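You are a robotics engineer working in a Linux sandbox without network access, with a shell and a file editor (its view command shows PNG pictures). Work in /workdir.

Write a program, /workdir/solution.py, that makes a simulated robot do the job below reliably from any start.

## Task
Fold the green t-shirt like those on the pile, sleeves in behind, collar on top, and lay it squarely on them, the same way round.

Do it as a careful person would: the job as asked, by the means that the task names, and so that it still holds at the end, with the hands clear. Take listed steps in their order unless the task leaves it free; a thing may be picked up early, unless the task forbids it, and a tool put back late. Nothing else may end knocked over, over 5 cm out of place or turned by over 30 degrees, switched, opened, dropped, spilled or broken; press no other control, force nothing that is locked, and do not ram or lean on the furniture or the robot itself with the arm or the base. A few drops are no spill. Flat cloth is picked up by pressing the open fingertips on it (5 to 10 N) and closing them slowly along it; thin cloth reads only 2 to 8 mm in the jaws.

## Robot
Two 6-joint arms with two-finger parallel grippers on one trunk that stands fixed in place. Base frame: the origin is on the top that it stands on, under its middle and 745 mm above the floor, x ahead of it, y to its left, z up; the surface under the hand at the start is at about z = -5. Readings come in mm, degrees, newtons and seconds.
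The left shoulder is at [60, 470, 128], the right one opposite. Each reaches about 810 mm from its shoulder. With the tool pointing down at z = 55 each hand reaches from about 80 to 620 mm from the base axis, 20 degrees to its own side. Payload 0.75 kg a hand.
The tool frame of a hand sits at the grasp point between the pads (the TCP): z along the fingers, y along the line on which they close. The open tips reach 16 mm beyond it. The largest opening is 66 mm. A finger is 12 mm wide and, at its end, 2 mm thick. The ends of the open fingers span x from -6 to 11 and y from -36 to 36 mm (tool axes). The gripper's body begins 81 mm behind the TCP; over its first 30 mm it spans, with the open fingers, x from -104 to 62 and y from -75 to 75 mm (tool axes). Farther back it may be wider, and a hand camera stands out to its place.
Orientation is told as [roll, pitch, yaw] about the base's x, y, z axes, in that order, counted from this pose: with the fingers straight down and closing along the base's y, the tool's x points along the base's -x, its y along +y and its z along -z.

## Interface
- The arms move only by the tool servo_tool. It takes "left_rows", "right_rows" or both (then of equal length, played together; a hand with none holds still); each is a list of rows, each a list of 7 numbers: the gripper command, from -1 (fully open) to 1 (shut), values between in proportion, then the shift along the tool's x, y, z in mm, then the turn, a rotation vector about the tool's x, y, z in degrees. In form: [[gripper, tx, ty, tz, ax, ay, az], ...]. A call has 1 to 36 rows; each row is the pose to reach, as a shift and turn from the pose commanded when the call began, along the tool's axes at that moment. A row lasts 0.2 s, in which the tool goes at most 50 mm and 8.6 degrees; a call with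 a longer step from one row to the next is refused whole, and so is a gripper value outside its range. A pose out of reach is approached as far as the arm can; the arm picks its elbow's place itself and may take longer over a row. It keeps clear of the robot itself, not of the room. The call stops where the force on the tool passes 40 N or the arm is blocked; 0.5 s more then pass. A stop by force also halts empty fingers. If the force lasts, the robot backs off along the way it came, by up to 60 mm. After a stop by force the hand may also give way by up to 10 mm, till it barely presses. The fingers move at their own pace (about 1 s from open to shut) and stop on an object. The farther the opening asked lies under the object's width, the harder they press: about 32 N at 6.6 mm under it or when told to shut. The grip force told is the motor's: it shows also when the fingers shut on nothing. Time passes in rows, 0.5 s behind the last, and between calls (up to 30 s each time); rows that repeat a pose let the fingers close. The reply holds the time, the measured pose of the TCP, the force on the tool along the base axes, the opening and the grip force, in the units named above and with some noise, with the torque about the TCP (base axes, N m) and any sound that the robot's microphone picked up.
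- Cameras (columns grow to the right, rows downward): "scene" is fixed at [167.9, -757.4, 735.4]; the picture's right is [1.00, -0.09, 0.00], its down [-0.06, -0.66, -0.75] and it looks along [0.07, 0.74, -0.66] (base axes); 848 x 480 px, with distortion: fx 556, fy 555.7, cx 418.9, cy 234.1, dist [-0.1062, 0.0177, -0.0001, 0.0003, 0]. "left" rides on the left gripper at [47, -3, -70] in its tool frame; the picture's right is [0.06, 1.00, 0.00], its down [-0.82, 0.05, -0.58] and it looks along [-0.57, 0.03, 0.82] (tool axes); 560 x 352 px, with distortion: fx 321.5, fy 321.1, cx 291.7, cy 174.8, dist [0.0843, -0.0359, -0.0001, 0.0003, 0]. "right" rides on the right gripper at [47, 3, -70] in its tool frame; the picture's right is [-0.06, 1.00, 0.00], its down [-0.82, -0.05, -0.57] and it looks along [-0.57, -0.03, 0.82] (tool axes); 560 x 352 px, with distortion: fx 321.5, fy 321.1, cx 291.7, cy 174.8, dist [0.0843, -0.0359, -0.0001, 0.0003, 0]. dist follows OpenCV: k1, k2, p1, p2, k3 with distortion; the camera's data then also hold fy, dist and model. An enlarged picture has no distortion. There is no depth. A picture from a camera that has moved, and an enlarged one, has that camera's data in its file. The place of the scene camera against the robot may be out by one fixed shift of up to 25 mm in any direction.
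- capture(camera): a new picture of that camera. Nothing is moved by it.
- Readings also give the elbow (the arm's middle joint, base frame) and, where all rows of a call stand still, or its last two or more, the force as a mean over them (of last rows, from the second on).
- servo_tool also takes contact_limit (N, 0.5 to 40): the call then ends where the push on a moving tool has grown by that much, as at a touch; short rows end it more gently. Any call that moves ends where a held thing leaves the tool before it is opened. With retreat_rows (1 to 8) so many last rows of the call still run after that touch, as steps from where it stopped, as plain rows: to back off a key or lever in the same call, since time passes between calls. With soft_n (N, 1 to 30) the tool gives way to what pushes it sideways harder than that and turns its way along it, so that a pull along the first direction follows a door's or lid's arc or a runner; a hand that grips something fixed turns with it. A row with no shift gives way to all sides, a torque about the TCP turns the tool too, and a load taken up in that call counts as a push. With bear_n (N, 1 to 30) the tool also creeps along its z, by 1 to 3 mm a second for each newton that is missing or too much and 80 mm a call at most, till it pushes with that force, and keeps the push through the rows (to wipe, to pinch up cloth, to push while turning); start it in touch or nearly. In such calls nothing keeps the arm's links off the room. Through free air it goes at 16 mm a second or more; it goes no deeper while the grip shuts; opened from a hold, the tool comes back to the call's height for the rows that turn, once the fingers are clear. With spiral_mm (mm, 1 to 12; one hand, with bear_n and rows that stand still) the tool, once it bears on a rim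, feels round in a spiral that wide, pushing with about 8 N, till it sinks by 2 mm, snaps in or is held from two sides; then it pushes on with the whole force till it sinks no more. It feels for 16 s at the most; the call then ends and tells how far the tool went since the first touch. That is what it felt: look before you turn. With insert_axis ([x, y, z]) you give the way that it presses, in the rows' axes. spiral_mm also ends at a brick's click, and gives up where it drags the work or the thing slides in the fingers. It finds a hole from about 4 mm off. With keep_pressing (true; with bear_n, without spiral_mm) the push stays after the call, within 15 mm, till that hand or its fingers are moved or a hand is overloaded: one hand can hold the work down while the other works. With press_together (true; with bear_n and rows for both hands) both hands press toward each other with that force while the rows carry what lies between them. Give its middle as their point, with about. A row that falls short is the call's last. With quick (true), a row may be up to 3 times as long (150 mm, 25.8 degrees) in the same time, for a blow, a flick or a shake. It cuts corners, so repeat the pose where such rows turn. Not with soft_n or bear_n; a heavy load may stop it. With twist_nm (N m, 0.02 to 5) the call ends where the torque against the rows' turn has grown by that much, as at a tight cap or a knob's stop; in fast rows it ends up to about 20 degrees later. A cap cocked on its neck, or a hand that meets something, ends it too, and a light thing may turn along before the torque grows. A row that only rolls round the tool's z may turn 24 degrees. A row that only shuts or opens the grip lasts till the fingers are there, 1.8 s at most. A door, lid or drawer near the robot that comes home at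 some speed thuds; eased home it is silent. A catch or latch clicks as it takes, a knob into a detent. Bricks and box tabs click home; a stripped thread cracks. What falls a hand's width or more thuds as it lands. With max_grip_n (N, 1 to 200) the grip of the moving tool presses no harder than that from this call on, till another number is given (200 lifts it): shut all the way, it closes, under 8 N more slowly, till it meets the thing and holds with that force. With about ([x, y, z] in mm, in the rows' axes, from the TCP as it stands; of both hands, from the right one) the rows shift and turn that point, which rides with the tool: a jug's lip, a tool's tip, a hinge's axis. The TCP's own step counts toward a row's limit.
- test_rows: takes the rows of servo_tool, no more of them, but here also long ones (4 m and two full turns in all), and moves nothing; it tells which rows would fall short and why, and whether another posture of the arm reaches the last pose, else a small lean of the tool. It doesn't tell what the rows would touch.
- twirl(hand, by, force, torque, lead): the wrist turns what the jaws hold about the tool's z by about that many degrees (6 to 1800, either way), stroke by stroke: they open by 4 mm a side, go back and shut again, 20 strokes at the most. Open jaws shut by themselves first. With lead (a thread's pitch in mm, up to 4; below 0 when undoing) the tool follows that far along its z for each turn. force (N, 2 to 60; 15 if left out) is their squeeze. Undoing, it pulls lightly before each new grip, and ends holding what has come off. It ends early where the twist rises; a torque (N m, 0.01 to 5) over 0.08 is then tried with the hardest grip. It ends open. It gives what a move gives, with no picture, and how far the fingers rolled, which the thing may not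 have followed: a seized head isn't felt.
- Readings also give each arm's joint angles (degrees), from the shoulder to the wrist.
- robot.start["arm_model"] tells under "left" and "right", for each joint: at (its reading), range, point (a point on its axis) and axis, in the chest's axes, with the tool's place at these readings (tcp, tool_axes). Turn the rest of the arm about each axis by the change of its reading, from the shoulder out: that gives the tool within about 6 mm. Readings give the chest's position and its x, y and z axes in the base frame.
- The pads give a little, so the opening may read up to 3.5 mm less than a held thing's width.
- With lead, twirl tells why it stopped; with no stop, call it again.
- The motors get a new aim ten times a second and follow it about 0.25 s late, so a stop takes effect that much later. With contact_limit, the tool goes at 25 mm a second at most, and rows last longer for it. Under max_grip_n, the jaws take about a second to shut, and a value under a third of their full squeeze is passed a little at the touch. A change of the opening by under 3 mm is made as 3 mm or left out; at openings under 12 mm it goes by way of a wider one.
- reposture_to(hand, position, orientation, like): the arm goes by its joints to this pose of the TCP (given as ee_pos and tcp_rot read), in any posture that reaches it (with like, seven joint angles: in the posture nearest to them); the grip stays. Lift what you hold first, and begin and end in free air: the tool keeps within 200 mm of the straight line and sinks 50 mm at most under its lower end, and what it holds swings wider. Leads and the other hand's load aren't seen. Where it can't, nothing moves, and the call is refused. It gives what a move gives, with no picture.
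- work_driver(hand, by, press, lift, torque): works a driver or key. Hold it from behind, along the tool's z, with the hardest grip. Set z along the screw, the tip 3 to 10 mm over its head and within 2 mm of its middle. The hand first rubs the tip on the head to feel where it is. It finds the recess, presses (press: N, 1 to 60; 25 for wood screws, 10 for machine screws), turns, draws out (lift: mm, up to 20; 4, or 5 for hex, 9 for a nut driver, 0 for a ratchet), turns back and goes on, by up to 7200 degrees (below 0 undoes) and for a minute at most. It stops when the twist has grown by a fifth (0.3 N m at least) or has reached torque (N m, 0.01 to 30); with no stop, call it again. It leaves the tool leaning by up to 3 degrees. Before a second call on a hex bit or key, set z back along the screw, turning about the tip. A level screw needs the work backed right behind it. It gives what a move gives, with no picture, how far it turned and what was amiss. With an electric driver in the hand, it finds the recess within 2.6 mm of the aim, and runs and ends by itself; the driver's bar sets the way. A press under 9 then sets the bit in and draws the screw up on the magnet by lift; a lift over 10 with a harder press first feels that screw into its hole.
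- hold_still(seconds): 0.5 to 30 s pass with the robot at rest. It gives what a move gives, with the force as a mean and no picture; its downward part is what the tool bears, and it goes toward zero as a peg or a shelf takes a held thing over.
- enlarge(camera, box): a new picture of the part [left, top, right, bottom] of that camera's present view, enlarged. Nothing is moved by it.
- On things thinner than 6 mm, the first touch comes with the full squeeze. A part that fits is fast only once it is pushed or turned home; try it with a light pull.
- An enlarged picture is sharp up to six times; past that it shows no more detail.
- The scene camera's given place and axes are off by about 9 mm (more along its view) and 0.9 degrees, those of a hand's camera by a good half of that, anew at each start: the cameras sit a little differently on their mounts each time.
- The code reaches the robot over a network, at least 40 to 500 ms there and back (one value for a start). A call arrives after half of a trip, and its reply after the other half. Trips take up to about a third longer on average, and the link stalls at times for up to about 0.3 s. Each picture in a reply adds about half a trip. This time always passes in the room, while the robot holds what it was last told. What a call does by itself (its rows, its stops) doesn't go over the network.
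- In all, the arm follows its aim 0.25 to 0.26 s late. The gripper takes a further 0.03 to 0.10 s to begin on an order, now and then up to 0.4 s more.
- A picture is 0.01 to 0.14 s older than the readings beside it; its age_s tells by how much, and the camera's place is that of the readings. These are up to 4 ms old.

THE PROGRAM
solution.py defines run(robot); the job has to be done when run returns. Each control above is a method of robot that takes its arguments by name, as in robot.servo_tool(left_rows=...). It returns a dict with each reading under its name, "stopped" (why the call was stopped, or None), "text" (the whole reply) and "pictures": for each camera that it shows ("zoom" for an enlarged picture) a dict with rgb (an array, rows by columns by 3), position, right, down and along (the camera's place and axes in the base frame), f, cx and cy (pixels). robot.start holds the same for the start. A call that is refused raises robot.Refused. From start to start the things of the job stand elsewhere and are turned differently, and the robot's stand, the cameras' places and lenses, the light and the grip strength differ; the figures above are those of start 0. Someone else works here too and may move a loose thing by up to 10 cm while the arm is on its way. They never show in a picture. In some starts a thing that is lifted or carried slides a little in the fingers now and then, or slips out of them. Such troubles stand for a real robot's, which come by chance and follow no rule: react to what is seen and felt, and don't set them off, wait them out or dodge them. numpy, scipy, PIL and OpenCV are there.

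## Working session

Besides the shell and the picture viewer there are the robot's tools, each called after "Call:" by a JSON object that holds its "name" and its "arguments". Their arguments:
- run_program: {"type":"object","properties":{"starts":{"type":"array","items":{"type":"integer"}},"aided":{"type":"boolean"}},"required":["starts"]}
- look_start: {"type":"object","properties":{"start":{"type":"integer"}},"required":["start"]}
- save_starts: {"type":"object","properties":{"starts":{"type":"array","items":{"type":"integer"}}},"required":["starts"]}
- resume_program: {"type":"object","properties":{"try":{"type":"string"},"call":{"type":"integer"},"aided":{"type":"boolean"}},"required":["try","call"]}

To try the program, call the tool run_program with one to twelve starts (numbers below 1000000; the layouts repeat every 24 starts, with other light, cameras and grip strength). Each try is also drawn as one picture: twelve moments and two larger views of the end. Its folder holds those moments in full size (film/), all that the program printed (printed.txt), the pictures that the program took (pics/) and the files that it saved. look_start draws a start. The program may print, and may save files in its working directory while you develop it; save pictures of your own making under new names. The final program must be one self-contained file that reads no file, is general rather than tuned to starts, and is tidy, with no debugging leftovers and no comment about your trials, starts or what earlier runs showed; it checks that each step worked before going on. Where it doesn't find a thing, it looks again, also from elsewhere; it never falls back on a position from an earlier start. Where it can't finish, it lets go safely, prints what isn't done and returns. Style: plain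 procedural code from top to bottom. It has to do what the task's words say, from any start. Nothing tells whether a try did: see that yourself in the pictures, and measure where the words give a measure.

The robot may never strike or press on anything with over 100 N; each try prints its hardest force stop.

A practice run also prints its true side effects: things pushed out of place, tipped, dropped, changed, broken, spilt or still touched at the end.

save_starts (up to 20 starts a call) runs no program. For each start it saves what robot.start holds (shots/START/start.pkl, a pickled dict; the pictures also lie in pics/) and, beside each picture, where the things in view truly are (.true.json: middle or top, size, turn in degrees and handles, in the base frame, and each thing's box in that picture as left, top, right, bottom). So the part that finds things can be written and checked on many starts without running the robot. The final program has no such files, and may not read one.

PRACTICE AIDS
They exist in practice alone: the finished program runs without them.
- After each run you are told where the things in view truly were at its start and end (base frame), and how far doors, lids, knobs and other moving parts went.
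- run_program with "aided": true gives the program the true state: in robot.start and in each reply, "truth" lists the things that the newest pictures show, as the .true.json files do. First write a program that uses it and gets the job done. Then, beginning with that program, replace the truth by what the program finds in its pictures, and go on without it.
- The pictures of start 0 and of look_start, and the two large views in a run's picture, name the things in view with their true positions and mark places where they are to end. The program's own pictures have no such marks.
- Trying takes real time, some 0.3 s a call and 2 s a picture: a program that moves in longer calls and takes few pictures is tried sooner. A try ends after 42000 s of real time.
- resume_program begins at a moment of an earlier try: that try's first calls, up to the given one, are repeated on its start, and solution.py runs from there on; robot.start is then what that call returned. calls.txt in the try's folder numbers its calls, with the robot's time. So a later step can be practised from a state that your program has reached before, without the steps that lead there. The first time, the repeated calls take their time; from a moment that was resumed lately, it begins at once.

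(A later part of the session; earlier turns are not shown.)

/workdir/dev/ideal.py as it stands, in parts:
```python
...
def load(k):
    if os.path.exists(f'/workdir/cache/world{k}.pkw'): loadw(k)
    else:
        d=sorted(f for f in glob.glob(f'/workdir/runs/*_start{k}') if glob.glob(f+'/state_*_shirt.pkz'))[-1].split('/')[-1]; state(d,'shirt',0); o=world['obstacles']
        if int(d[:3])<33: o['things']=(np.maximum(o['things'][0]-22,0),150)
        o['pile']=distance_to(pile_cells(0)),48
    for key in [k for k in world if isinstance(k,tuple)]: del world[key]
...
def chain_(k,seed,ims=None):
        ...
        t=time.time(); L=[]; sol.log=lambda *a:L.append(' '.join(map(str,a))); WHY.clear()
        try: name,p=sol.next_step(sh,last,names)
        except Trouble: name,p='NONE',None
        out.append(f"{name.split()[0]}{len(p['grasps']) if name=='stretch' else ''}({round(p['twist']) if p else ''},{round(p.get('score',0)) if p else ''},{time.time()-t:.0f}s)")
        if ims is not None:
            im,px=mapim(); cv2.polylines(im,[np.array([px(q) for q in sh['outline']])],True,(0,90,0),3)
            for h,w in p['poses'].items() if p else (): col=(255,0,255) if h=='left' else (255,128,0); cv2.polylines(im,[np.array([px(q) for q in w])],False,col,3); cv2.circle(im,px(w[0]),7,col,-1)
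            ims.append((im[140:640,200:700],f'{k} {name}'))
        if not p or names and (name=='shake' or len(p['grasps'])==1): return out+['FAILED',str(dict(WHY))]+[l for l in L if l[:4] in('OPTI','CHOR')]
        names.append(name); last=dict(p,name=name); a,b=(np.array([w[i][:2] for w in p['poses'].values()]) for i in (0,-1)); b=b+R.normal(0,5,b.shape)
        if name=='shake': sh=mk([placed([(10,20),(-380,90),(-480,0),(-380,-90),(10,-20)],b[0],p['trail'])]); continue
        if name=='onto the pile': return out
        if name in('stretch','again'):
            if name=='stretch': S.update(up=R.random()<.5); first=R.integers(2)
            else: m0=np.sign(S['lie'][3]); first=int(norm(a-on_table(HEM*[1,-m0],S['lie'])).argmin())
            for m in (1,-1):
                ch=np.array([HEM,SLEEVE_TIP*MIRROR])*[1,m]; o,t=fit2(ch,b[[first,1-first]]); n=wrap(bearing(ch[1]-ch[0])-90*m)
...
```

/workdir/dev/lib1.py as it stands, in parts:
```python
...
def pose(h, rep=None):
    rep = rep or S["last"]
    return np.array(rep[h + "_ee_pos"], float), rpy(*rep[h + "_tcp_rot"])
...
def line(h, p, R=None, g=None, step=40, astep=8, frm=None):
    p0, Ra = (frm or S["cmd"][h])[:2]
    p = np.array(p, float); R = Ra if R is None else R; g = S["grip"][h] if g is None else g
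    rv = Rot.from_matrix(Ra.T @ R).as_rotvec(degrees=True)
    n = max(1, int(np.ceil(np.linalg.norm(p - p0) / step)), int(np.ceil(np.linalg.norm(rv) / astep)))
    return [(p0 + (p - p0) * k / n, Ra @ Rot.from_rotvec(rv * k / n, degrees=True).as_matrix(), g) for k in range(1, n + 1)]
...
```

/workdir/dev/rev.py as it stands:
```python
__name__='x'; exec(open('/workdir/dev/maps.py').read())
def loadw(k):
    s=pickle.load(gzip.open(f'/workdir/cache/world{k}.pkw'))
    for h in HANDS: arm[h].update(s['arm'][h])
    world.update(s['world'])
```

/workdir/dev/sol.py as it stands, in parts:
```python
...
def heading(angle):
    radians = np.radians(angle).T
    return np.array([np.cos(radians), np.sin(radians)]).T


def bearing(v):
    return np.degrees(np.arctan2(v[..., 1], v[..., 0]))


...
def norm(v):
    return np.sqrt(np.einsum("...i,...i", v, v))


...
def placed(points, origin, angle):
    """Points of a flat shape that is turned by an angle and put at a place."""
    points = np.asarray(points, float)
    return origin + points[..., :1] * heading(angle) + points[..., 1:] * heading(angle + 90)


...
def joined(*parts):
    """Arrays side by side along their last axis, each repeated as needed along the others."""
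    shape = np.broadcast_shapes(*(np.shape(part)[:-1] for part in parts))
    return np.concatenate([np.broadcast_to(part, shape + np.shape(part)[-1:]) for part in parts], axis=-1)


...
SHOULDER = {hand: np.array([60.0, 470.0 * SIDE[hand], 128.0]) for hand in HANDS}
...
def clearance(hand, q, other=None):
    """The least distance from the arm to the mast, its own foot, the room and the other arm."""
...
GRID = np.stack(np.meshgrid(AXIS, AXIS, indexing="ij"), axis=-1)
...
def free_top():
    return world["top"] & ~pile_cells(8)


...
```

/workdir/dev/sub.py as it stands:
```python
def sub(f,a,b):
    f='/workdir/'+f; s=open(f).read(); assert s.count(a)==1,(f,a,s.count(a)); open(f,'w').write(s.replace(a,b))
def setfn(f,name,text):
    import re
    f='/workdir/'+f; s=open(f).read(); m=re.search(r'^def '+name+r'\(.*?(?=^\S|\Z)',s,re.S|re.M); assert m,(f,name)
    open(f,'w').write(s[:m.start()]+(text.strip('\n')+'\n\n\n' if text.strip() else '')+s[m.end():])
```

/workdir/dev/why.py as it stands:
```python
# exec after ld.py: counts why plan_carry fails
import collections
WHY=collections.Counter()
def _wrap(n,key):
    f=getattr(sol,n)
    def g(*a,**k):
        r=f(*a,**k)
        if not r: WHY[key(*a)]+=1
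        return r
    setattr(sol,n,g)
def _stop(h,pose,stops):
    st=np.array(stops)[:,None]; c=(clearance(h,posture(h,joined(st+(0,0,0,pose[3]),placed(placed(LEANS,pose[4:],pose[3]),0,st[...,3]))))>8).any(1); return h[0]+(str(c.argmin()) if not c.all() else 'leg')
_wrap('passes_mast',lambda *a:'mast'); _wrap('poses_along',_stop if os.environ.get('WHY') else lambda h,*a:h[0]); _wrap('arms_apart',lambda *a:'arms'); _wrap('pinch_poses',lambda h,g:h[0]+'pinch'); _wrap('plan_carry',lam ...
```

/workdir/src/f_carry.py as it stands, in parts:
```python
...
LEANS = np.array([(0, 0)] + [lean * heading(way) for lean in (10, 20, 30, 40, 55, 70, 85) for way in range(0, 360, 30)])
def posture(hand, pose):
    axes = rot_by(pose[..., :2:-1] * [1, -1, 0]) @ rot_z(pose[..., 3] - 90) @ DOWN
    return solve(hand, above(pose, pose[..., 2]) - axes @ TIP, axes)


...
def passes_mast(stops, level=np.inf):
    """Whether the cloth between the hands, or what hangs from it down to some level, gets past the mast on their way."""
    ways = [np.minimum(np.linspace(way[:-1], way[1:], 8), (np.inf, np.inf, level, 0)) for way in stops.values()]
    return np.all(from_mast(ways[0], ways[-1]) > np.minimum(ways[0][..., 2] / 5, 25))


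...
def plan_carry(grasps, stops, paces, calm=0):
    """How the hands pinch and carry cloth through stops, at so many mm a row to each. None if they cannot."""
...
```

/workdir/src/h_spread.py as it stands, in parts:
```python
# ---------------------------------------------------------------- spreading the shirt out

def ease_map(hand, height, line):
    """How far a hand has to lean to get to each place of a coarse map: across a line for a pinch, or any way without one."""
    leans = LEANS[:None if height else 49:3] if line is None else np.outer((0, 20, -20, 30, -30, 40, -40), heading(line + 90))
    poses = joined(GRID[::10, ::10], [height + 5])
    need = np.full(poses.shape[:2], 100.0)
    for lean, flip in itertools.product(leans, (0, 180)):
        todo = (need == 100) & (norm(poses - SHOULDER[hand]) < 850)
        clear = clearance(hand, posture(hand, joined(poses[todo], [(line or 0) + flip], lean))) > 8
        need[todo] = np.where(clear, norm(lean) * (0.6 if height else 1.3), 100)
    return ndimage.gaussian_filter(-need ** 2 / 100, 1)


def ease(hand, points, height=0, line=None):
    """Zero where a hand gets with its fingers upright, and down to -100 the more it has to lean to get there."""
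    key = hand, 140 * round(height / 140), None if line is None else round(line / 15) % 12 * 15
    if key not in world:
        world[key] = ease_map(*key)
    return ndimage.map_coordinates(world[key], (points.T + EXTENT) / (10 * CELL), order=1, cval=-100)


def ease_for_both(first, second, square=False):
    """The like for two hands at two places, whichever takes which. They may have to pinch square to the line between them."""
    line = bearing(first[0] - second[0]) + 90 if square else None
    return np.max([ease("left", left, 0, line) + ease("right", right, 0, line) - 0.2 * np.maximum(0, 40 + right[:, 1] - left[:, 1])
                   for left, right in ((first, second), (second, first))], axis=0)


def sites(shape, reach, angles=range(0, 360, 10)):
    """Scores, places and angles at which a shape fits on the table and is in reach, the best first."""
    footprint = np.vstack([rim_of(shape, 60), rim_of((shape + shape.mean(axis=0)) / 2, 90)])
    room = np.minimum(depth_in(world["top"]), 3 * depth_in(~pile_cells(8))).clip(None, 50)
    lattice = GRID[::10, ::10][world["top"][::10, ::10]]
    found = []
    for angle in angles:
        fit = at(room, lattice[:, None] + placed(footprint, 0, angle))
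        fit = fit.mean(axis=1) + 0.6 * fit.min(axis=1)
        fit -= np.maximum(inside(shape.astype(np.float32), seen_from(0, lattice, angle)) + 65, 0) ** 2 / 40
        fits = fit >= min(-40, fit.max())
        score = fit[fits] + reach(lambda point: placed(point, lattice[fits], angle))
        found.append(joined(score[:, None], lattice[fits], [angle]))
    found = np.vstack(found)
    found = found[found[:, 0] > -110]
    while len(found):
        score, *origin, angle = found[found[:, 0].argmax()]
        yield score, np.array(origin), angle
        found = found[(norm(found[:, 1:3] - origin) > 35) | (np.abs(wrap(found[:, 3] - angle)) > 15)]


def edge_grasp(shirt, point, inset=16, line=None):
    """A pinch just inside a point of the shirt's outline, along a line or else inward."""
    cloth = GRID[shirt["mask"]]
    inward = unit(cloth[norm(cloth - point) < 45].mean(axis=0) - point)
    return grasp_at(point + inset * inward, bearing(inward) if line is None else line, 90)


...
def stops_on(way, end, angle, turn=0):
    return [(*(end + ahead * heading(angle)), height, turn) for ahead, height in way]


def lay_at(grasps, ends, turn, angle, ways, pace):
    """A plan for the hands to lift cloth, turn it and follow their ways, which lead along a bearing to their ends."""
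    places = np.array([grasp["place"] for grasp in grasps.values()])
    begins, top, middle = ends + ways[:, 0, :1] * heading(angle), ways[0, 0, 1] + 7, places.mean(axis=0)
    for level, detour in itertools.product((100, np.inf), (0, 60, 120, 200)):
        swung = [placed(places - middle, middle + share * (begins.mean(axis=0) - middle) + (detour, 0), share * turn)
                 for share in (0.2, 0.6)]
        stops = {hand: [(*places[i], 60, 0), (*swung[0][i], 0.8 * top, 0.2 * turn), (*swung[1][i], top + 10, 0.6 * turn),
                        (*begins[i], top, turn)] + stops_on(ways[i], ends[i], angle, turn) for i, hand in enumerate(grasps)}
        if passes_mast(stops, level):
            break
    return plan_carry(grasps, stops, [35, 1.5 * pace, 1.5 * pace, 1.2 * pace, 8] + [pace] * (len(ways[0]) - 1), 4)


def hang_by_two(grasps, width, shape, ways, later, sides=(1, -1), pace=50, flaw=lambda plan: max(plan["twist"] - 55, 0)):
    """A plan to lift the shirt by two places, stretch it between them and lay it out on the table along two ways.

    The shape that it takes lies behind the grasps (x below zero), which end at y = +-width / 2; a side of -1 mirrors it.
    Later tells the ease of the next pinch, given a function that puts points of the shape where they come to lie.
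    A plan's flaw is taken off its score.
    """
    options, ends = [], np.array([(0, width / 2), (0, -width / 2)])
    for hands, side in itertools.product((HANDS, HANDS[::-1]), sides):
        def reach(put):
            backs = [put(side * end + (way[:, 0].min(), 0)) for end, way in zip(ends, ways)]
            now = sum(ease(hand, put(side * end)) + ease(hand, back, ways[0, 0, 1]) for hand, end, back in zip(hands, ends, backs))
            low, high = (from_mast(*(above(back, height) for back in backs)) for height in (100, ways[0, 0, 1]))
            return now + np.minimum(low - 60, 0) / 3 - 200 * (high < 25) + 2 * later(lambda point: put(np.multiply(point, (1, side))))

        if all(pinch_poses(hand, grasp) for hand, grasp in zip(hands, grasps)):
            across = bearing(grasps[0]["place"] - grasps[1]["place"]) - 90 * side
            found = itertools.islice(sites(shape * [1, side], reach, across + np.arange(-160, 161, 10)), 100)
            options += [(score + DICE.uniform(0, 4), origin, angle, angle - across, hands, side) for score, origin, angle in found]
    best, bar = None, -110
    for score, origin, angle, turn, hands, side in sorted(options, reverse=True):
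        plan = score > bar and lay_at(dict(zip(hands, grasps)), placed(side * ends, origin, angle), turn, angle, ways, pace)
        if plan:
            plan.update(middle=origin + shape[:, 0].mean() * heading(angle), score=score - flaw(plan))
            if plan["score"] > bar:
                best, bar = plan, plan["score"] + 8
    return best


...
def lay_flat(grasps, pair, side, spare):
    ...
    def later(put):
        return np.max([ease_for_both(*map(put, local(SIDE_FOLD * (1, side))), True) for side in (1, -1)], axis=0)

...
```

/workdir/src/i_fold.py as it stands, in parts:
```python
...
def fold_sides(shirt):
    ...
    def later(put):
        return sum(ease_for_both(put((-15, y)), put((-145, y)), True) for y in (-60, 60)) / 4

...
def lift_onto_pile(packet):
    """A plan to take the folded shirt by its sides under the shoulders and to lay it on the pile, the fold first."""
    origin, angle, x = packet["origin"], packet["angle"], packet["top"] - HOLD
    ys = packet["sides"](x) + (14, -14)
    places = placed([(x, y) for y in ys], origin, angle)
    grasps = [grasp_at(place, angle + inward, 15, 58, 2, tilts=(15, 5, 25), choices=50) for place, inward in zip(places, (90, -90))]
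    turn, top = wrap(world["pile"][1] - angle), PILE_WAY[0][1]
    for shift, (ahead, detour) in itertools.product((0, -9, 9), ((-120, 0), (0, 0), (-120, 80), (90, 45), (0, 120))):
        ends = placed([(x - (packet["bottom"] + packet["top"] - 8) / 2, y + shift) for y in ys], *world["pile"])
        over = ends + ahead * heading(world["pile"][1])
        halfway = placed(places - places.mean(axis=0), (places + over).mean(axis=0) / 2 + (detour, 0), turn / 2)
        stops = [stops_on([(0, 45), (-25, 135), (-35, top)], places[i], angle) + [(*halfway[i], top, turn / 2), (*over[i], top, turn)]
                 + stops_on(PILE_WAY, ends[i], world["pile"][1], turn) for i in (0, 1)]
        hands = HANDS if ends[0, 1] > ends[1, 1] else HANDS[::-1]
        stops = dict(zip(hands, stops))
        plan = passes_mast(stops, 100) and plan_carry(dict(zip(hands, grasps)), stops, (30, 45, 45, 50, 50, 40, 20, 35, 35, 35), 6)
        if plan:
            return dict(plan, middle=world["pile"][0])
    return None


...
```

View /workdir/v/m.png

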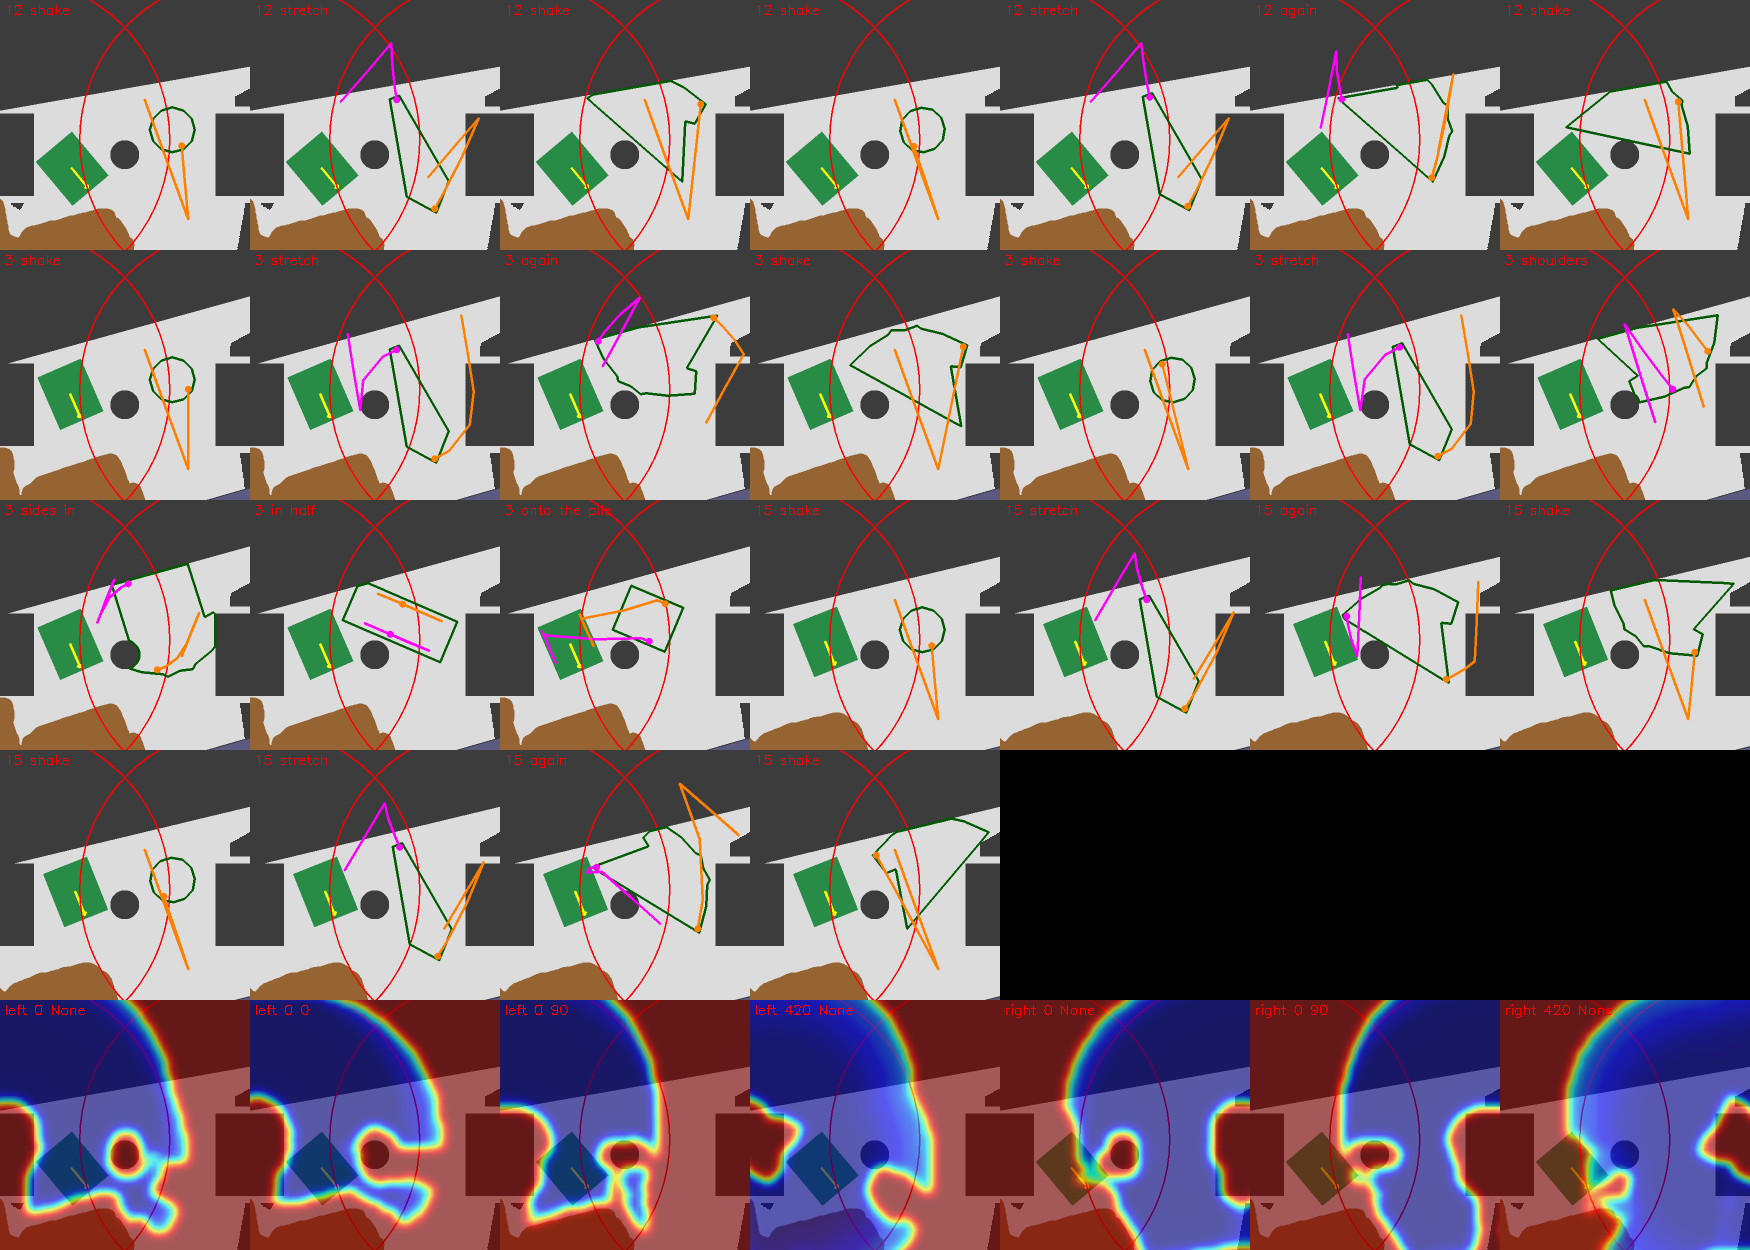

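```bash
cd /workdir && export OMP_NUM_THREADS=1; python3 - <<'E'
exec(open('dev/sub.py').read())
H,F,I,J,G='src/h_spread.py','src/f_carry.py','src/i_fold.py','src/j_main.py','src/g_shirt.py'
sub(H,'''    need = np.full(poses.shape[:2], 100.0)
''','''    need, near = np.full(poses.shape[:2], 100.0), norm(poses - SHOULDER[hand]) < 850 if height else free_top()[::10, ::10]
''')
sub(H,'(need == 100) & (norm(poses - SHOULDER[hand]) < 850)','near & (need == 100)')
sub(H,'''            if plan["score"] > bar:
                best, bar = plan, plan["score"] + 8
''','''            if plan["score"] > (best["score"] if best else -150):
                best = plan
            bar = max(bar, plan["score"]) + 6
''')
sub(H,'best, bar = None, -110','best, bar = None, -150')
sub(H,'found[:, 0] > -110','found[:, 0] > -150')
sub(I,'choices=50','choices=24')
sub(I,'itertools.product((0, -9, 9), ((-120, 0), (0, 0), (-120, 80), (90, 45), (0, 120)))','itertools.product((0, -9, 9), ((-120, 0), (0, 0), (-120, 100), (90, 45)))')
E
dev/build.sh; time WHY=1 timeout 200 python3 dev/ideal.py 12,3,18,15 "range(4)" | cut -c1-330
```

```text
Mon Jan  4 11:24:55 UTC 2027
12 shake(55,0,1s) stretch2(30,-140,1s) shake(55,0,0s) FAILED {'lpinch': 4} OPTION right side -1 None OPTION right side 1 None
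12 shake(55,0,0s) stretch2(55,-117,1s) shake(55,0,3s) FAILED {'lpinch': 9, 'mast': 195, 'all': 27, 'rleg': 3, 'l3': 7, 'l6': 12, 'l5': 2} OPTION shoulders -1 None OPTION left side -1 None OPTION collar -1 None OPTION shoulders 1 None OPTION left side 1 None OPTION collar 1 None
12 shake(55,0,0s) stretch2(70,-141,1s) again(85,-117,1s) shake(55,0,1s) FAILED {'lpinch': 3, 'lleg': 18, 'l2': 30, 'all': 40, 'l3': 39, 'mast': 46, 'l6': 6, 'rleg': 11} OPTION shoulders 1 None OPTION collar 1 None
12 shake(55,0,0s) stretch2(70,-139,1s) shake(55,0,1s) FAILED {'lpinch': 5, 'mast': 134, 'l2': 6, 'all': 25, 'lleg': 19, 'l4': 1, 'r5': 3, 'r3': 3, 'l3': 3, 'rleg': 1} OPTION shoulders 1 None OPTION left side 1 None OPTION collar 1 None
3 shake(55,0,1s) stretch2(55,-90,1s) again(0,-97,7s) shoulders(55,-135,4s) sides(10,-44,6s) in(40,0,0s) onto(30,0,1s)
3 shake(55,0,0s) stretch2(55,-40,0s) again(10,-127,1s) shoulders(40,-93,2s) sides(10,-39,4s) in(40,0,0s) onto(30,0,1s)
3 shake(55,0,0s) stretch2(10,-92,1s) shoulders(55,-129,4s) sides(10,-59,6s) in(55,0,0s) onto(30,0,0s)
3 shake(55,0,0s) stretch2(40,-91,0s) again(55,31,5s) shake(55,0,4s) FAILED {'l2': 118, 'all': 107, 'lleg': 30, 'l3': 63, 'l4': 2, 'rleg': 41, 'l1': 16, 'arms': 26, 'l6': 68, 'l7': 2, 'mast': 13, 'lpinch': 3, 'r2': 5} OPTION shoulders 1 None OPTION right side 1 None OPTION collar 1 None
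15 shake(55,0,1s) stretch2(55,-136,1s) shake(55,0,0s) FAILED {'lpinch': 4} OPTION right side -1 None OPTION right side 1 None
15 shake(55,0,0s) stretch2(55,-112,1s) again(0,-120,5s) shake(40,0,6s) FAILED {'lleg': 155, 'all': 163, 'mast': 244, 'l3': 82, 'l2': 101, 'l5': 9, 'rleg': 36, 'l6': 49, 'l1': 1, 'r3': 7, 'r6': 6, 'r2': 4, 'lpinch': 3, 'l7': 1, 'arms': 2} OPTION shoulders 1 None OPTION left side 1 None OPTION collar 1 None
15 shake(55,0,0s) stretch2(70,-133,1s) again(40,-52,2s) shake(55,0,4s) FAILED {'mast': 452, 'all': 145, 'l2': 124, 'rleg': 40, 'l3': 80, 'lleg': 23, 'l6': 30, 'r6': 8, 'l1': 1, 'lpinch': 3, 'r3': 2, 'r2': 6} OPTION shoulders 1 None OPTION right side 1 None OPTION collar 1 None
15 shake(55,0,0s) stretch2(70,-129,1s) shake(55,0,2s) FAILED {'lpinch': 5, 'l2': 21, 'all': 74, 'mast': 372, 'lleg': 45, 'rleg': 7, 'r5': 6, 'r6': 12, 'l3': 18, 'l6': 5, 'r3': 3} OPTION shoulders 1 None OPTION left side 1 None OPTION collar 1 None
18 shake(55,0,1s) stretch2(30,-81,1s) again(0,-116,6s) collar(70,-144,3s) shake(55,0,42s) FAILED {'lpinch': 27, 'arms': 649, 'all': 178, 'rleg': 75, 'r8': 1249, 'r9': 253, 'mast': 144, 'r10': 24, 'l2': 26, 'l1': 8, 'r4': 33, 'lleg': 104, 'l6': 39, 'r2': 24, 'r6': 1, 'l3': 18, 'l5': 10, 'l7': 1} CHORD 1 -261.75490490103266 143.76
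18 shake(55,0,0s) stretch2(40,-36,0s) again(0,-141,1s) shoulders(55,-139,2s) shake(30,0,43s) FAILED {'lpinch': 29, 'arms': 682, 'all': 146, 'rleg': 50, 'r8': 1277, 'r9': 269, 'mast': 145, 'r10': 26, 'lleg': 33, 'r4': 10, 'l2': 40, 'l1': 3, 'l6': 8, 'r6': 6} CHORD 1 -182.26738815364962 144.39083138087946 [-159.6   73.1] CHORD -1 
18 shake(55,0,0s) stretch2(30,-83,0s) shoulders(55,-135,2s) shake(30,0,48s) FAILED {'lpinch': 35, 'arms': 668, 'all': 152, 'rleg': 57, 'r8': 1309, 'r9': 272, 'mast': 145, 'r10': 25, 'lleg': 19, 'r4': 20, 'l2': 32, 'l1': 9, 'l7': 2, 'l6': 2, 'l5': 1} CHORD 1 -181.61754915273698 144.8031566241934 [-159.6   70.2] CHORD -1 -268.9066
18 shake(55,0,0s) stretch2(20,-83,0s) shake(55,0,0s) FAILED {'lpinch': 2, 'rleg': 2} OPTION right side 1 None
real	2m44.095s
user	3m57.333s
sys	0m1.316s
```

Call:
{"name": "save_starts", "arguments": {"starts": [100002,999978,999975,999963,999972,1203,1212,1223,5015]}}

```text
shots/100002: start.pkl, pics/000_scene.true.json, pics/000_right.true.json, pics/000_left.true.json
shots/999978: start.pkl, pics/000_scene.true.json, pics/000_right.true.json, pics/000_left.true.json
shots/999975: start.pkl, pics/000_scene.true.json, pics/000_right.true.json, pics/000_left.true.json
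shots/999963: start.pkl, pics/000_scene.true.json, pics/000_right.true.json, pics/000_left.true.json
shots/999972: start.pkl, pics/000_scene.true.json, pics/000_right.true.json, pics/000_left.true.json
shots/1203: start.pkl, pics/000_scene.true.json, pics/000_right.true.json, pics/000_left.true.json
shots/1212: start.pkl, pics/000_scene.true.json, pics/000_right.true.json, pics/000_left.true.json
shots/1223: start.pkl, pics/000_scene.true.json, pics/000_right.true.json, pics/000_left.true.json
shots/5015: start.pkl, pics/000_scene.true.json, pics/000_right.true.json, pics/000_left.true.json
```

```bash
cd /workdir && python3 - <<'E'
import json,glob
for k in sorted(map(int,[d.split('/')[1] for d in glob.glob('shots/*')]),key=lambda k:(k%24,k)):
    T={}
    for f in glob.glob(f'shots/{k}/pics/*.true.json'):
        j=json.load(open(f)); j=j if isinstance(j,list) else j.get('things',j)
        for t in j: T[t['name']]=t
    p=T.get('folded green t-shirt')
    if k>100 or k<24: print(k%24,k,p and (p['centre'][:2],p['yaw']),T.get('green t-shirt',{}).get('centre'),end=' | ')
E
export OMP_NUM_THREADS=1; python3 - <<'E'
exec(open('dev/sub.py').read())
H,F,I,J,G='src/h_spread.py','src/f_carry.py','src/i_fold.py','src/j_main.py','src/g_shirt.py'
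setfn(H,'lay_at','''
def lay_at(grasps, ends, turn, angle, ways, pace):
    """A plan for the hands to lift cloth, turn it and follow their ways, which lead along a bearing to their ends."""
    places = np.array([grasp["place"] for grasp in grasps.values()])
    begins, top, middle = ends + ways[:, 0, :1] * heading(angle), ways[0, 0, 1] + 7, places.mean(axis=0)
    shares, options = np.array([[0.2], [0.6]]), []
    straight = middle + shares * (begins.mean(axis=0) - middle)
    for detour in (0, 0.3, 0.6, 1):
        swung = placed((places - middle)[:, None], straight + detour * (ROOMY - straight), shares[:, 0] * turn)
        stops = {hand: [(*places[i], 60, 0), (*swung[i, 0], 0.8 * top, 0.2 * turn), (*swung[i, 1], top + 10, 0.6 * turn),
                        (*begins[i], top, turn)] + stops_on(ways[i], ends[i], angle, turn) for i, hand in enumerate(grasps)}
        reach = sum(ease(hand, points, top).sum() for hand, points in zip(grasps, swung))
        options.append((reach - 11 * detour + 30 * passes_mast(stops, 100) + 300 * passes_mast(stops), stops))
    stops = max(options, key=lambda option: option[0])[1]
    return plan_carry(grasps, stops, [35, 1.5 * pace, 1.5 * pace, 1.2 * pace, 8] + [pace] * (len(ways[0]) - 1), 4)
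''')
sub(H,'''spreading the shirt out
''','''spreading the shirt out

ROOMY = np.array([300.0, 0.0])  # where both hands move most freely

''')
sub(H,'bearing(inward) if line is None else line, 90)','bearing(inward) if line is None else line, 90, choices=4)')
E
dev/build.sh; time WHY=1 timeout 200 python3 dev/ideal.py 12,15 "range(6)" | cut -c1-330
```

```text
0 0 ([160.0, -185.0], -111.0) [154.0, 87.0, 16.0] | 1 1 ([137.0, -235.0], -127.0) [149.0, 182.0, 13.0] | 2 2 ([94.0, -242.0], -96.0) [164.0, 107.0, 13.0] | 3 3 None [84.0, -240.0, 19.0] | 3 1203 ([39.0, 227.0], 110.0) [84.0, -240.0, 18.0] | 3 999963 None [84.0, -240.0, 14.0] | 4 4 ([200.0, -212.0], -93.0) [157.0, 136.0, 13.0] | 5 5 ([166.0, -224.0], -102.0) [125.0, 191.0, 16.0] | 6 6 None [81.0, 222.0, 21.0] | 7 7 ([168.0, -185.0], -87.0) [142.0, 130.0, 12.0] | 8 8 ([101.0, -200.0], -72.0) [125.0, 142.0, 20.0] | 9 9 ([165.0, -220.0], -91.0) [99.0, 229.0, 19.0] | 10 10 None [155.0, 143.0, 20.0] | 11 11 ([135.0, -214.0], -87.0) [114.0, 163.0, 15.0] | 12 12 None [68.0, -156.0, 16.0] | 12 1212 None [68.0, -156.0, 21.0] | 12 999972 None [68.0, -156.0, 21.0] | 13 13 ([121.0, -272.0], -111.0) [173.0, 47.0, 13.0] | 14 14 ([211.0, -217.0], -101.0) [111.0, 173.0, 16.0] | 15 15 None [90.0, -145.0, 12.0] | 15 999975 ([105.0, -218.0], -72.0) [68.0, 130.0, 21.0] | 16 16 None [49.0, 179.0, 21.0] | 17 17 ([186.0, -179.0], -100.0) [101.0, 172.0, 14.0] | 18 18 None [139.0, -250.0, 16.0] | 18 100002 None [139.0, -250.0, 13.0] | 18 999978 ([199.0, -182.0], -82.0) [18.0, 234.0, 20.0] | 19 19 ([61.0, -246.0], -73.0) [126.0, 107.0, 12.0] | 20 20 None [28.0, 181.0, 22.0] | 21 21 ([168.0, -167.0], -85.0) [88.0, 206.0, 13.0] | 22 22 ([74.0, -263.0], -98.0) [140.0, 107.0, 15.0] | 23 23 None [-11.0, 150.0, 12.0] | 23 1223 None [-11.0, 150.0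, 20.0] | 23 5015 ([-43.0, -234.0], -65.0) [-11.0, 150.0, 14.0] | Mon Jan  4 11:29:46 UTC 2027
12 shake(55,0,1s) stretch2(55,-116,1s) shake(55,0,0s) FAILED {'lpinch': 4} OPTION right side -1 None OPTION right side 1 None
12 shake(55,0,0s) stretch2(40,-63,0s) shake(55,0,4s) FAILED {'lpinch': 9, 'mast': 159, 'all': 21, 'rleg': 5, 'l3': 8, 'l6': 12} OPTION shoulders -1 None OPTION left side -1 None OPTION collar -1 None OPTION shoulders 1 None OPTION left side 1 None OPTION collar 1 None
12 shake(55,0,0s) stretch2(40,-118,1s) shake(55,0,0s) FAILED {'lpinch': 2} OPTION right side 1 None
12 shake(55,0,0s) stretch2(40,-119,1s) again(40,-138,1s) shoulders(55,-141,4s) sides(10,-43,4s) in(40,0,0s) onto(30,0,0s)
12 shake(55,0,0s) stretch2(55,-118,1s) shake(55,0,0s) FAILED {'lpinch': 4} OPTION right side -1 None OPTION right side 1 None
12 shake(55,0,0s) stretch2(40,-120,1s) again(40,-126,1s) shake(55,0,9s) FAILED {'rleg': 140, 'lleg': 216, 'all': 152, 'l3': 132, 'l6': 78, 'mast': 201, 'l5': 21, 'l7': 6, 'lpinch': 1, 'r6': 5, 'l2': 2, 'l4': 1, 'arms': 4} OPTION shoulders 1 None OPTION collar 1 None OPTION shoulders -1 None OPTION collar -1 None
15 shake(55,0,1s) stretch2(40,-88,1s) again(10,-125,8s) shake(40,0,8s) FAILED {'lleg': 226, 'all': 157, 'mast': 338, 'l2': 15, 'l3': 170, 'l5': 6, 'rleg': 58, 'l1': 1, 'l6': 61, 'arms': 2, 'r6': 4, 'lpinch': 3, 'r3': 7} OPTION shoulders 1 None OPTION left side 1 None OPTION collar 1 None
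15 shake(55,0,0s) stretch2(40,-65,0s) shake(55,0,2s) FAILED {'lpinch': 9, 'mast': 384, 'all': 47, 'rleg': 7, 'l3': 12, 'l6': 9, 'l5': 5, 'lleg': 2} OPTION shoulders -1 None OPTION left side -1 None OPTION collar -1 None OPTION shoulders 1 None OPTION left side 1 None OPTION collar 1 None
15 shake(55,0,0s) stretch2(40,-92,1s) again(55,17,3s) shake(55,0,4s) FAILED {'lpinch': 4, 'mast': 403, 'l5': 1, 'lleg': 34, 'all': 111, 'l3': 201, 'l2': 12, 'l6': 26, 'rleg': 43, 'arms': 8} OPTION shoulders 1 None OPTION right side 1 None OPTION collar 1 None
15 shake(55,0,0s) stretch2(40,-87,1s) shake(55,0,1s) FAILED {'lpinch': 5, 'mast': 342, 'all': 43, 'l3': 20, 'r3': 3, 'rleg': 3} OPTION shoulders 1 None OPTION left side 1 None OPTION collar 1 None
15 shake(55,0,0s) stretch2(55,-89,1s) again(10,-131,7s) shake(55,0,8s) FAILED {'lleg': 228, 'all': 157, 'mast': 331, 'l3': 215, 'l5': 13, 'l1': 2, 'rleg': 52, 'l6': 47, 'r6': 3, 'lpinch': 3, 'l2': 3, 'r3': 8} OPTION shoulders 1 None OPTION left side 1 None OPTION collar 1 None
15 shake(55,0,0s) stretch2(40,-92,1s) again(30,-132,1s) shoulders(85,-136,14s) shake(55,0,13s) FAILED {'lpinch': 8, 'lleg': 303, 'all': 331, 'l3': 355, 'l5': 11, 'mast': 1219, 'rleg': 132, 'l2': 24, 'l1': 1, 'l6': 83, 'r6': 16, 'l4': 2, 'r3': 10, 'arms': 4} OPTION shoulders -1 None OPTION hem -1 None OPTION left side -1 None OPT
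real	1m16.076s
user	1m44.024s
sys	0m0.871s
```

```bash
cd /workdir && export OMP_NUM_THREADS=1; python3 - <<'E'
exec(open('dev/sub.py').read())
H,F,I,J,G='src/h_spread.py','src/f_carry.py','src/i_fold.py','src/j_main.py','src/g_shirt.py'
setfn(H,'ease_map','''
def ease_map(hand, height, line):
    """A coarse map of a hand's ease. It may lean across the line of a pinch, or any way if there is no line."""
    leans = LEANS[::2] if line is None else np.outer((0, 20, -20, 30, -30, 40, -40), heading(line + 90))
    poses = joined(GRID[::10, ::10], [height + 10])
    todo = norm(poses - SHOULDER[hand]) < 850 if height else free_top()[::10, ::10]
    need = np.full(todo.shape, 100.0)
    for lean, turn in itertools.product(leans, range(0, 360, 90) if line is None else (line, line + 180)):
        clear = clearance(hand, posture(hand, joined(poses[todo], [turn], lean))) > 8
        need[todo] = np.where(clear, norm(lean) * (0.6 if line is None else 1.1), 100)
        todo &= need == 100
    return ndimage.gaussian_filter(-need ** 2 / 100, 0.7)
''')
sub(H,'return now + np.minimum(low','return 3 * now + np.minimum(low')
sub(H,'(0.6 if line is None else 1.1)','(0.4 if line is None else 1.1)')
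setfn(H,'ease_for_both','''
def ease_for_both(first, second, turns=(0, 45, 90, 135)):
    """The ease of two pinches, whichever hand does which. They may be turned so far against the line between them."""
    def best(hand, points):
        return np.max([ease(hand, points, 0, bearing(first[0] - second[0]) + turn) for turn in turns], axis=0)

    return np.max([best("left", left) + best("right", right) - 0.2 * np.maximum(0, 40 + right[:, 1] - left[:, 1])
                   for left, right in ((first, second), (second, first))], axis=0)
''')
sub(H,', True) for side',', [90]) for side'); sub(I,', True) for y',', [90]) for y')
E
dev/build.sh; time WHY=1 timeout 200 python3 dev/ideal.py 12,15 "range(4)" v| cut -c1-330
```

```text
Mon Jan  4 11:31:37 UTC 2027
12 shake(55,0,3s) stretch2(55,-78,2s) shake(85,0,4s) FAILED {'lpinch': 7, 'lleg': 148, 'all': 62, 'l6': 14, 'l7': 5, 'l5': 4, 'rpinch': 2, 'mast': 152, 'rleg': 8, 'l3': 11, 'l2': 14, 'r2': 2} OPTION shoulders -1 None OPTION right side -1 None OPTION collar -1 None OPTION shoulders 1 None OPTION right side 1 None OPTION collar 1 
12 shake(55,0,0s) stretch2(30,-116,1s) again(55,-98,1s) shake(55,0,4s) FAILED {'lpinch': 5, 'lleg': 104, 'all': 35, 'l5': 5, 'l6': 29, 'l7': 2, 'rleg': 3} OPTION shoulders 1 None OPTION right side 1 None OPTION collar 1 None
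12 shake(55,0,0s) stretch2(55,-80,1s) again(70,-7,1s) shake(70,0,2s) FAILED {'lpinch': 5, 'mast': 68, 'lleg': 42, 'l3': 17, 'all': 22, 'l2': 8, 'l5': 1, 'rleg': 10} OPTION shoulders 1 None OPTION right side 1 None OPTION collar 1 None
12 shake(55,0,0s) stretch2(55,-77,1s) again(40,-84,1s) shake(55,0,8s) FAILED {'rleg': 97, 'lleg': 246, 'all': 100, 'l6': 41, 'mast': 119, 'l3': 57, 'l5': 6, 'l7': 4, 'lpinch': 1, 'l2': 11, 'r6': 6} OPTION shoulders 1 None OPTION collar 1 None OPTION shoulders -1 None OPTION collar -1 None
15 shake(55,0,3s) stretch2(55,-76,2s) shake(55,0,5s) FAILED {'lpinch': 9, 'lleg': 218, 'all': 106, 'l5': 9, 'l6': 6, 'mast': 344, 'rleg': 26, 'l3': 21, 'l2': 22} OPTION shoulders -1 None OPTION right side -1 None OPTION collar -1 None OPTION shoulders 1 None OPTION right side 1 None OPTION collar 1 None
15 shake(55,0,0s) stretch2(70,-118,1s) shake(55,0,1s) FAILED {'lpinch': 2, 'mast': 36, 'all': 4, 'rleg': 2} OPTION left side -1 None OPTION left side 1 None
15 shake(55,0,0s) stretch2(55,-79,1s) again(70,-10,2s) shake(85,0,2s) FAILED {'lpinch': 5, 'mast': 175, 'lleg': 47, 'l3': 15, 'all': 34, 'l2': 22, 'rleg': 6, 'r2': 1} OPTION shoulders 1 None OPTION right side 1 None OPTION collar 1 None
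15 shake(55,0,0s) stretch2(55,-76,1s) again(55,-131,1s) shake(55,0,7s) FAILED {'rleg': 120, 'lleg': 148, 'all': 93, 'mast': 201, 'l3': 53, 'l2': 5, 'l7': 1, 'l5': 9, 'l6': 2, 'arms': 4} OPTION shoulders 1 None OPTION left side 1 None OPTION collar 1 None
real	0m55.360s
user	0m53.546s
sys	0m0.646s
```

View /workdir/v/m.png

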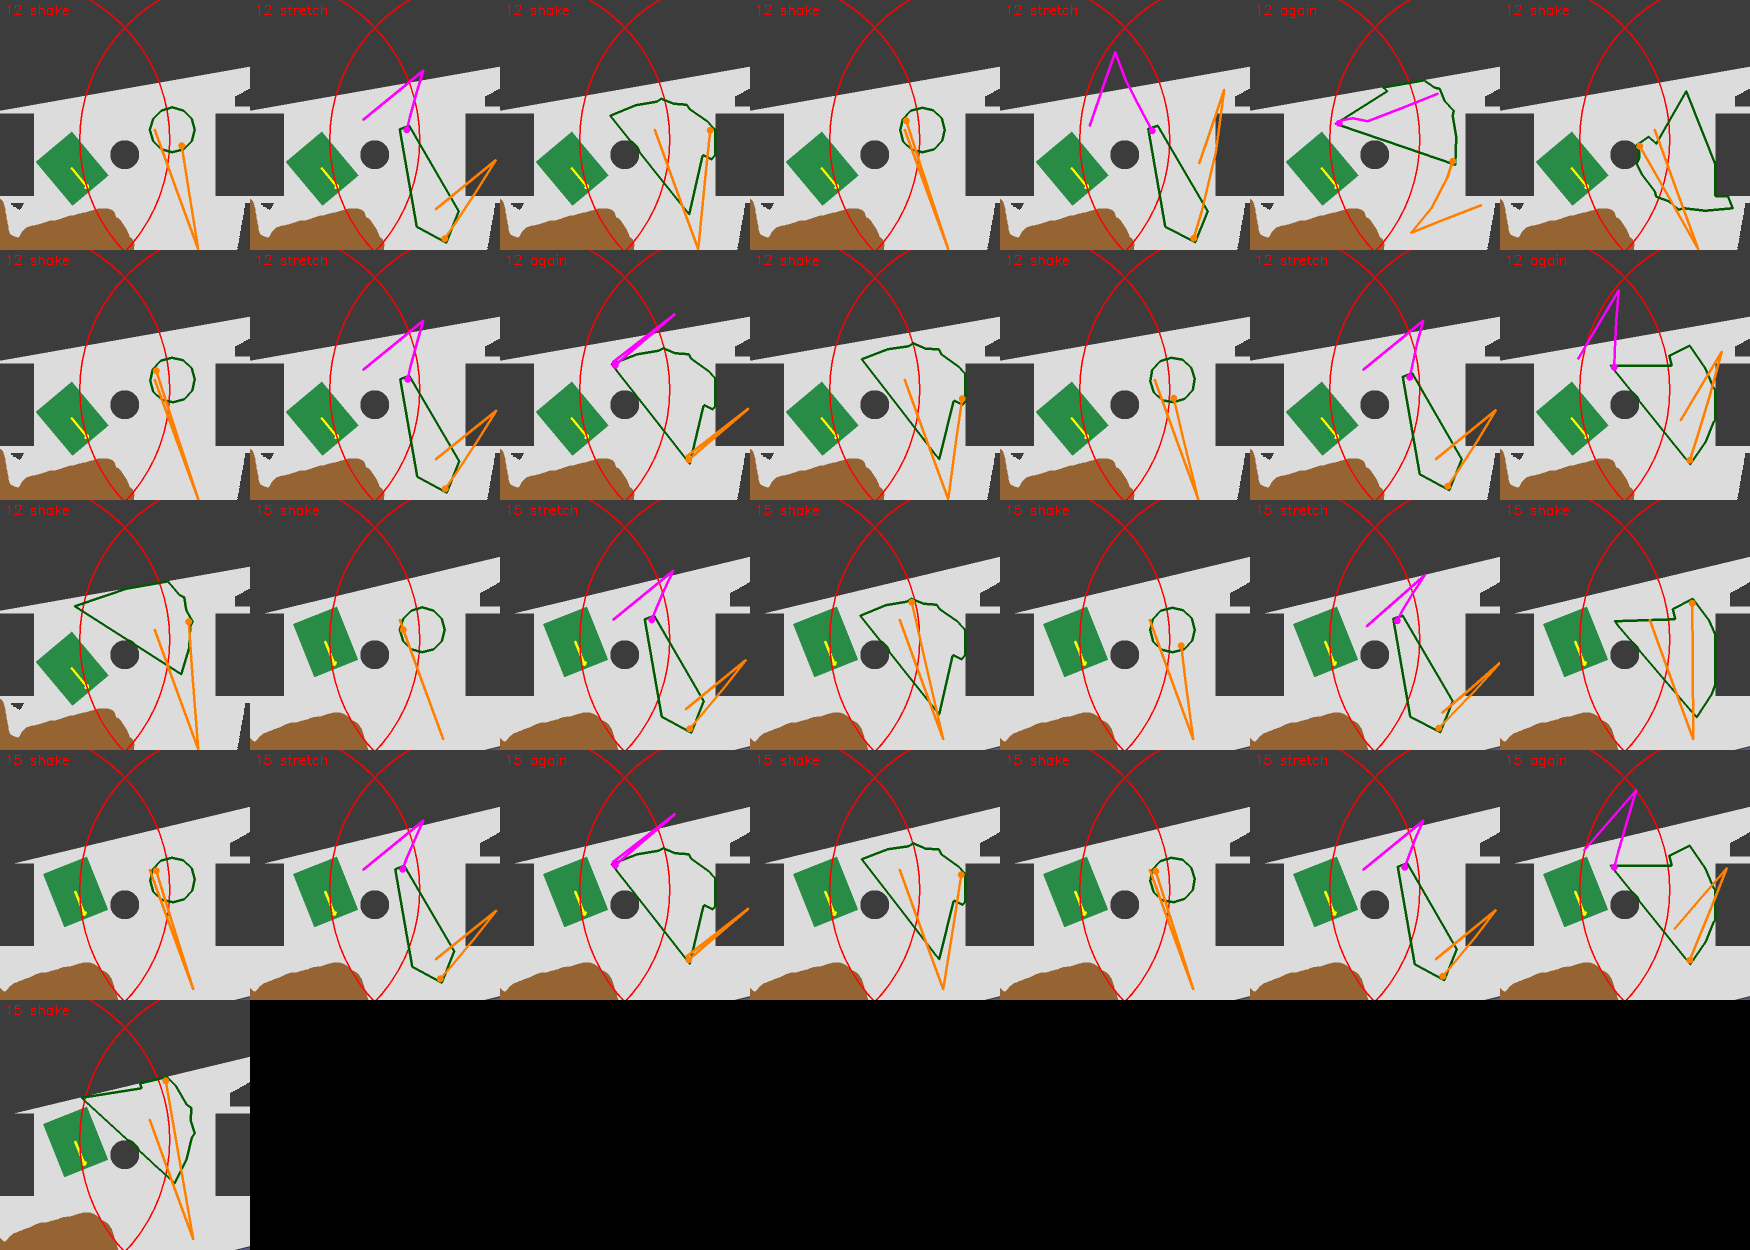

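```bash
cd /workdir && export OMP_NUM_THREADS=1; cat >> dev/why.py <<'E'
def _leg(h,pose,stops):
    n=0
    while n<len(stops) and _pa(h,pose,stops[:n+1]): n+=1
    a=_pa(h,pose,stops[:n])[-1] if n else pose; st=np.array(stops[n]); g=joined(st+(0,0,0,pose[3]),placed(placed(LEANS,pose[4:],pose[3]),0,st[3])); g=g[clearance(h,posture(h,g))>8][0]
    J=sol.JOINT_RANGE; sol.JOINT_RANGE=np.array([[-999,999]]*6); q=posture(h,np.linspace(a,g,7)); sol.JOINT_RANGE=J
    bad=[f'q{j+1}{"<" if (q[:,j]<J[j,0]).any() else ">"}' for j in range(6) if (q[:,j]!=q[:,j].clip(*J[j])).any()]+[f'q{j+1}jump' for j in range(6) if np.abs(np.diff(q[:,j])).max()>60]
    return f'{n}:'+(bad[0].replace('q6<','q6').replace('q6>','q6').replace('q6jump','q6') if bad else 'hit')
E
sed -i "s/else 'leg')/else _leg(h,pose,stops))/; s/^WHY=collections.Counter()/WHY=collections.Counter(); _pa=sol.poses_along/" dev/why.py; sed -i 's/str(dict(WHY))/str(dict(WHY.most_common(9))).replace("'"'"'","")/' dev/ideal.py;  time WHY=1 timeout 200 python3 dev/ideal.py 12,15 "range(4)" | cut -c1-230
```

```text
15 shake(55,0,3s) stretch2(55,-77,2s) shake(85,0,13s) FAILED {mast: 344, l6:hit: 133, all: 106, l5:hit: 57, l3:hit: 28, l2: 22, l3: 21, r3:q1<: 10, lpinch: 9} OPTION shoulders -1 None OPTION right side -1 None OPTION collar -1 Non
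15 shake(55,0,0s) stretch2(70,-120,1s) shake(55,0,1s) FAILED {mast: 36, all: 4, lpinch: 2, r2:q6: 2} OPTION left side -1 None OPTION left side 1 None
15 shake(55,0,0s) stretch2(55,-78,1s) again(70,-7,2s) shake(55,0,2s) FAILED {mast: 175, l3:hit: 46, all: 34, l2: 22, l3: 15, lpinch: 5, r3:q5>: 4, l2:hit: 1, r3:q1<: 1} OPTION shoulders 1 None OPTION right side 1 None OPTION colla
15 shake(55,0,0s) stretch2(55,-78,1s) again(55,-129,1s) shake(55,0,14s) FAILED {mast: 210, all: 94, l6:hit: 82, l3: 53, r3:q6: 52, r2:q6: 39, l3:hit: 37, r5:q6: 11, r6:q6: 10} OPTION shoulders 1 None OPTION left side 1 None OPTION
12 shake(55,0,3s) stretch2(55,-78,2s) shake(85,0,9s) FAILED {mast: 152, l6:hit: 111, all: 62, l3:hit: 31, l6: 14, l2: 14, l3: 11, lpinch: 7, l5:hit: 6} OPTION shoulders -1 None OPTION right side -1 None OPTION collar -1 None OPTIO
12 shake(55,0,0s) stretch2(30,-116,1s) again(55,-98,2s) shake(55,0,4s) FAILED {l1:hit: 104, all: 35, l6: 29, lpinch: 5, l5: 5, l7: 2, r2:q6: 2, r0:hit: 1} OPTION shoulders 1 None OPTION right side 1 None OPTION collar 1 None
12 shake(55,0,0s) stretch2(55,-80,1s) again(70,-7,2s) shake(70,0,2s) FAILED {mast: 68, l3:hit: 42, all: 22, l3: 17, l2: 8, r3:q5>: 8, lpinch: 5, l5: 1, r3:q1<: 1} OPTION shoulders 1 None OPTION right side 1 None OPTION collar 1 No
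12 shake(55,0,0s) stretch2(55,-77,1s) again(40,-84,1s) shake(55,0,17s) FAILED {l6:hit: 126, mast: 119, all: 100, r3:q6: 61, l3: 57, l3:hit: 49, l6: 41, l3:q5<: 21, r2:q6: 19} OPTION shoulders 1 None OPTION collar 1 None OPTION sho
real	0m47.345s
user	1m26.782s
sys	0m0.647s
```

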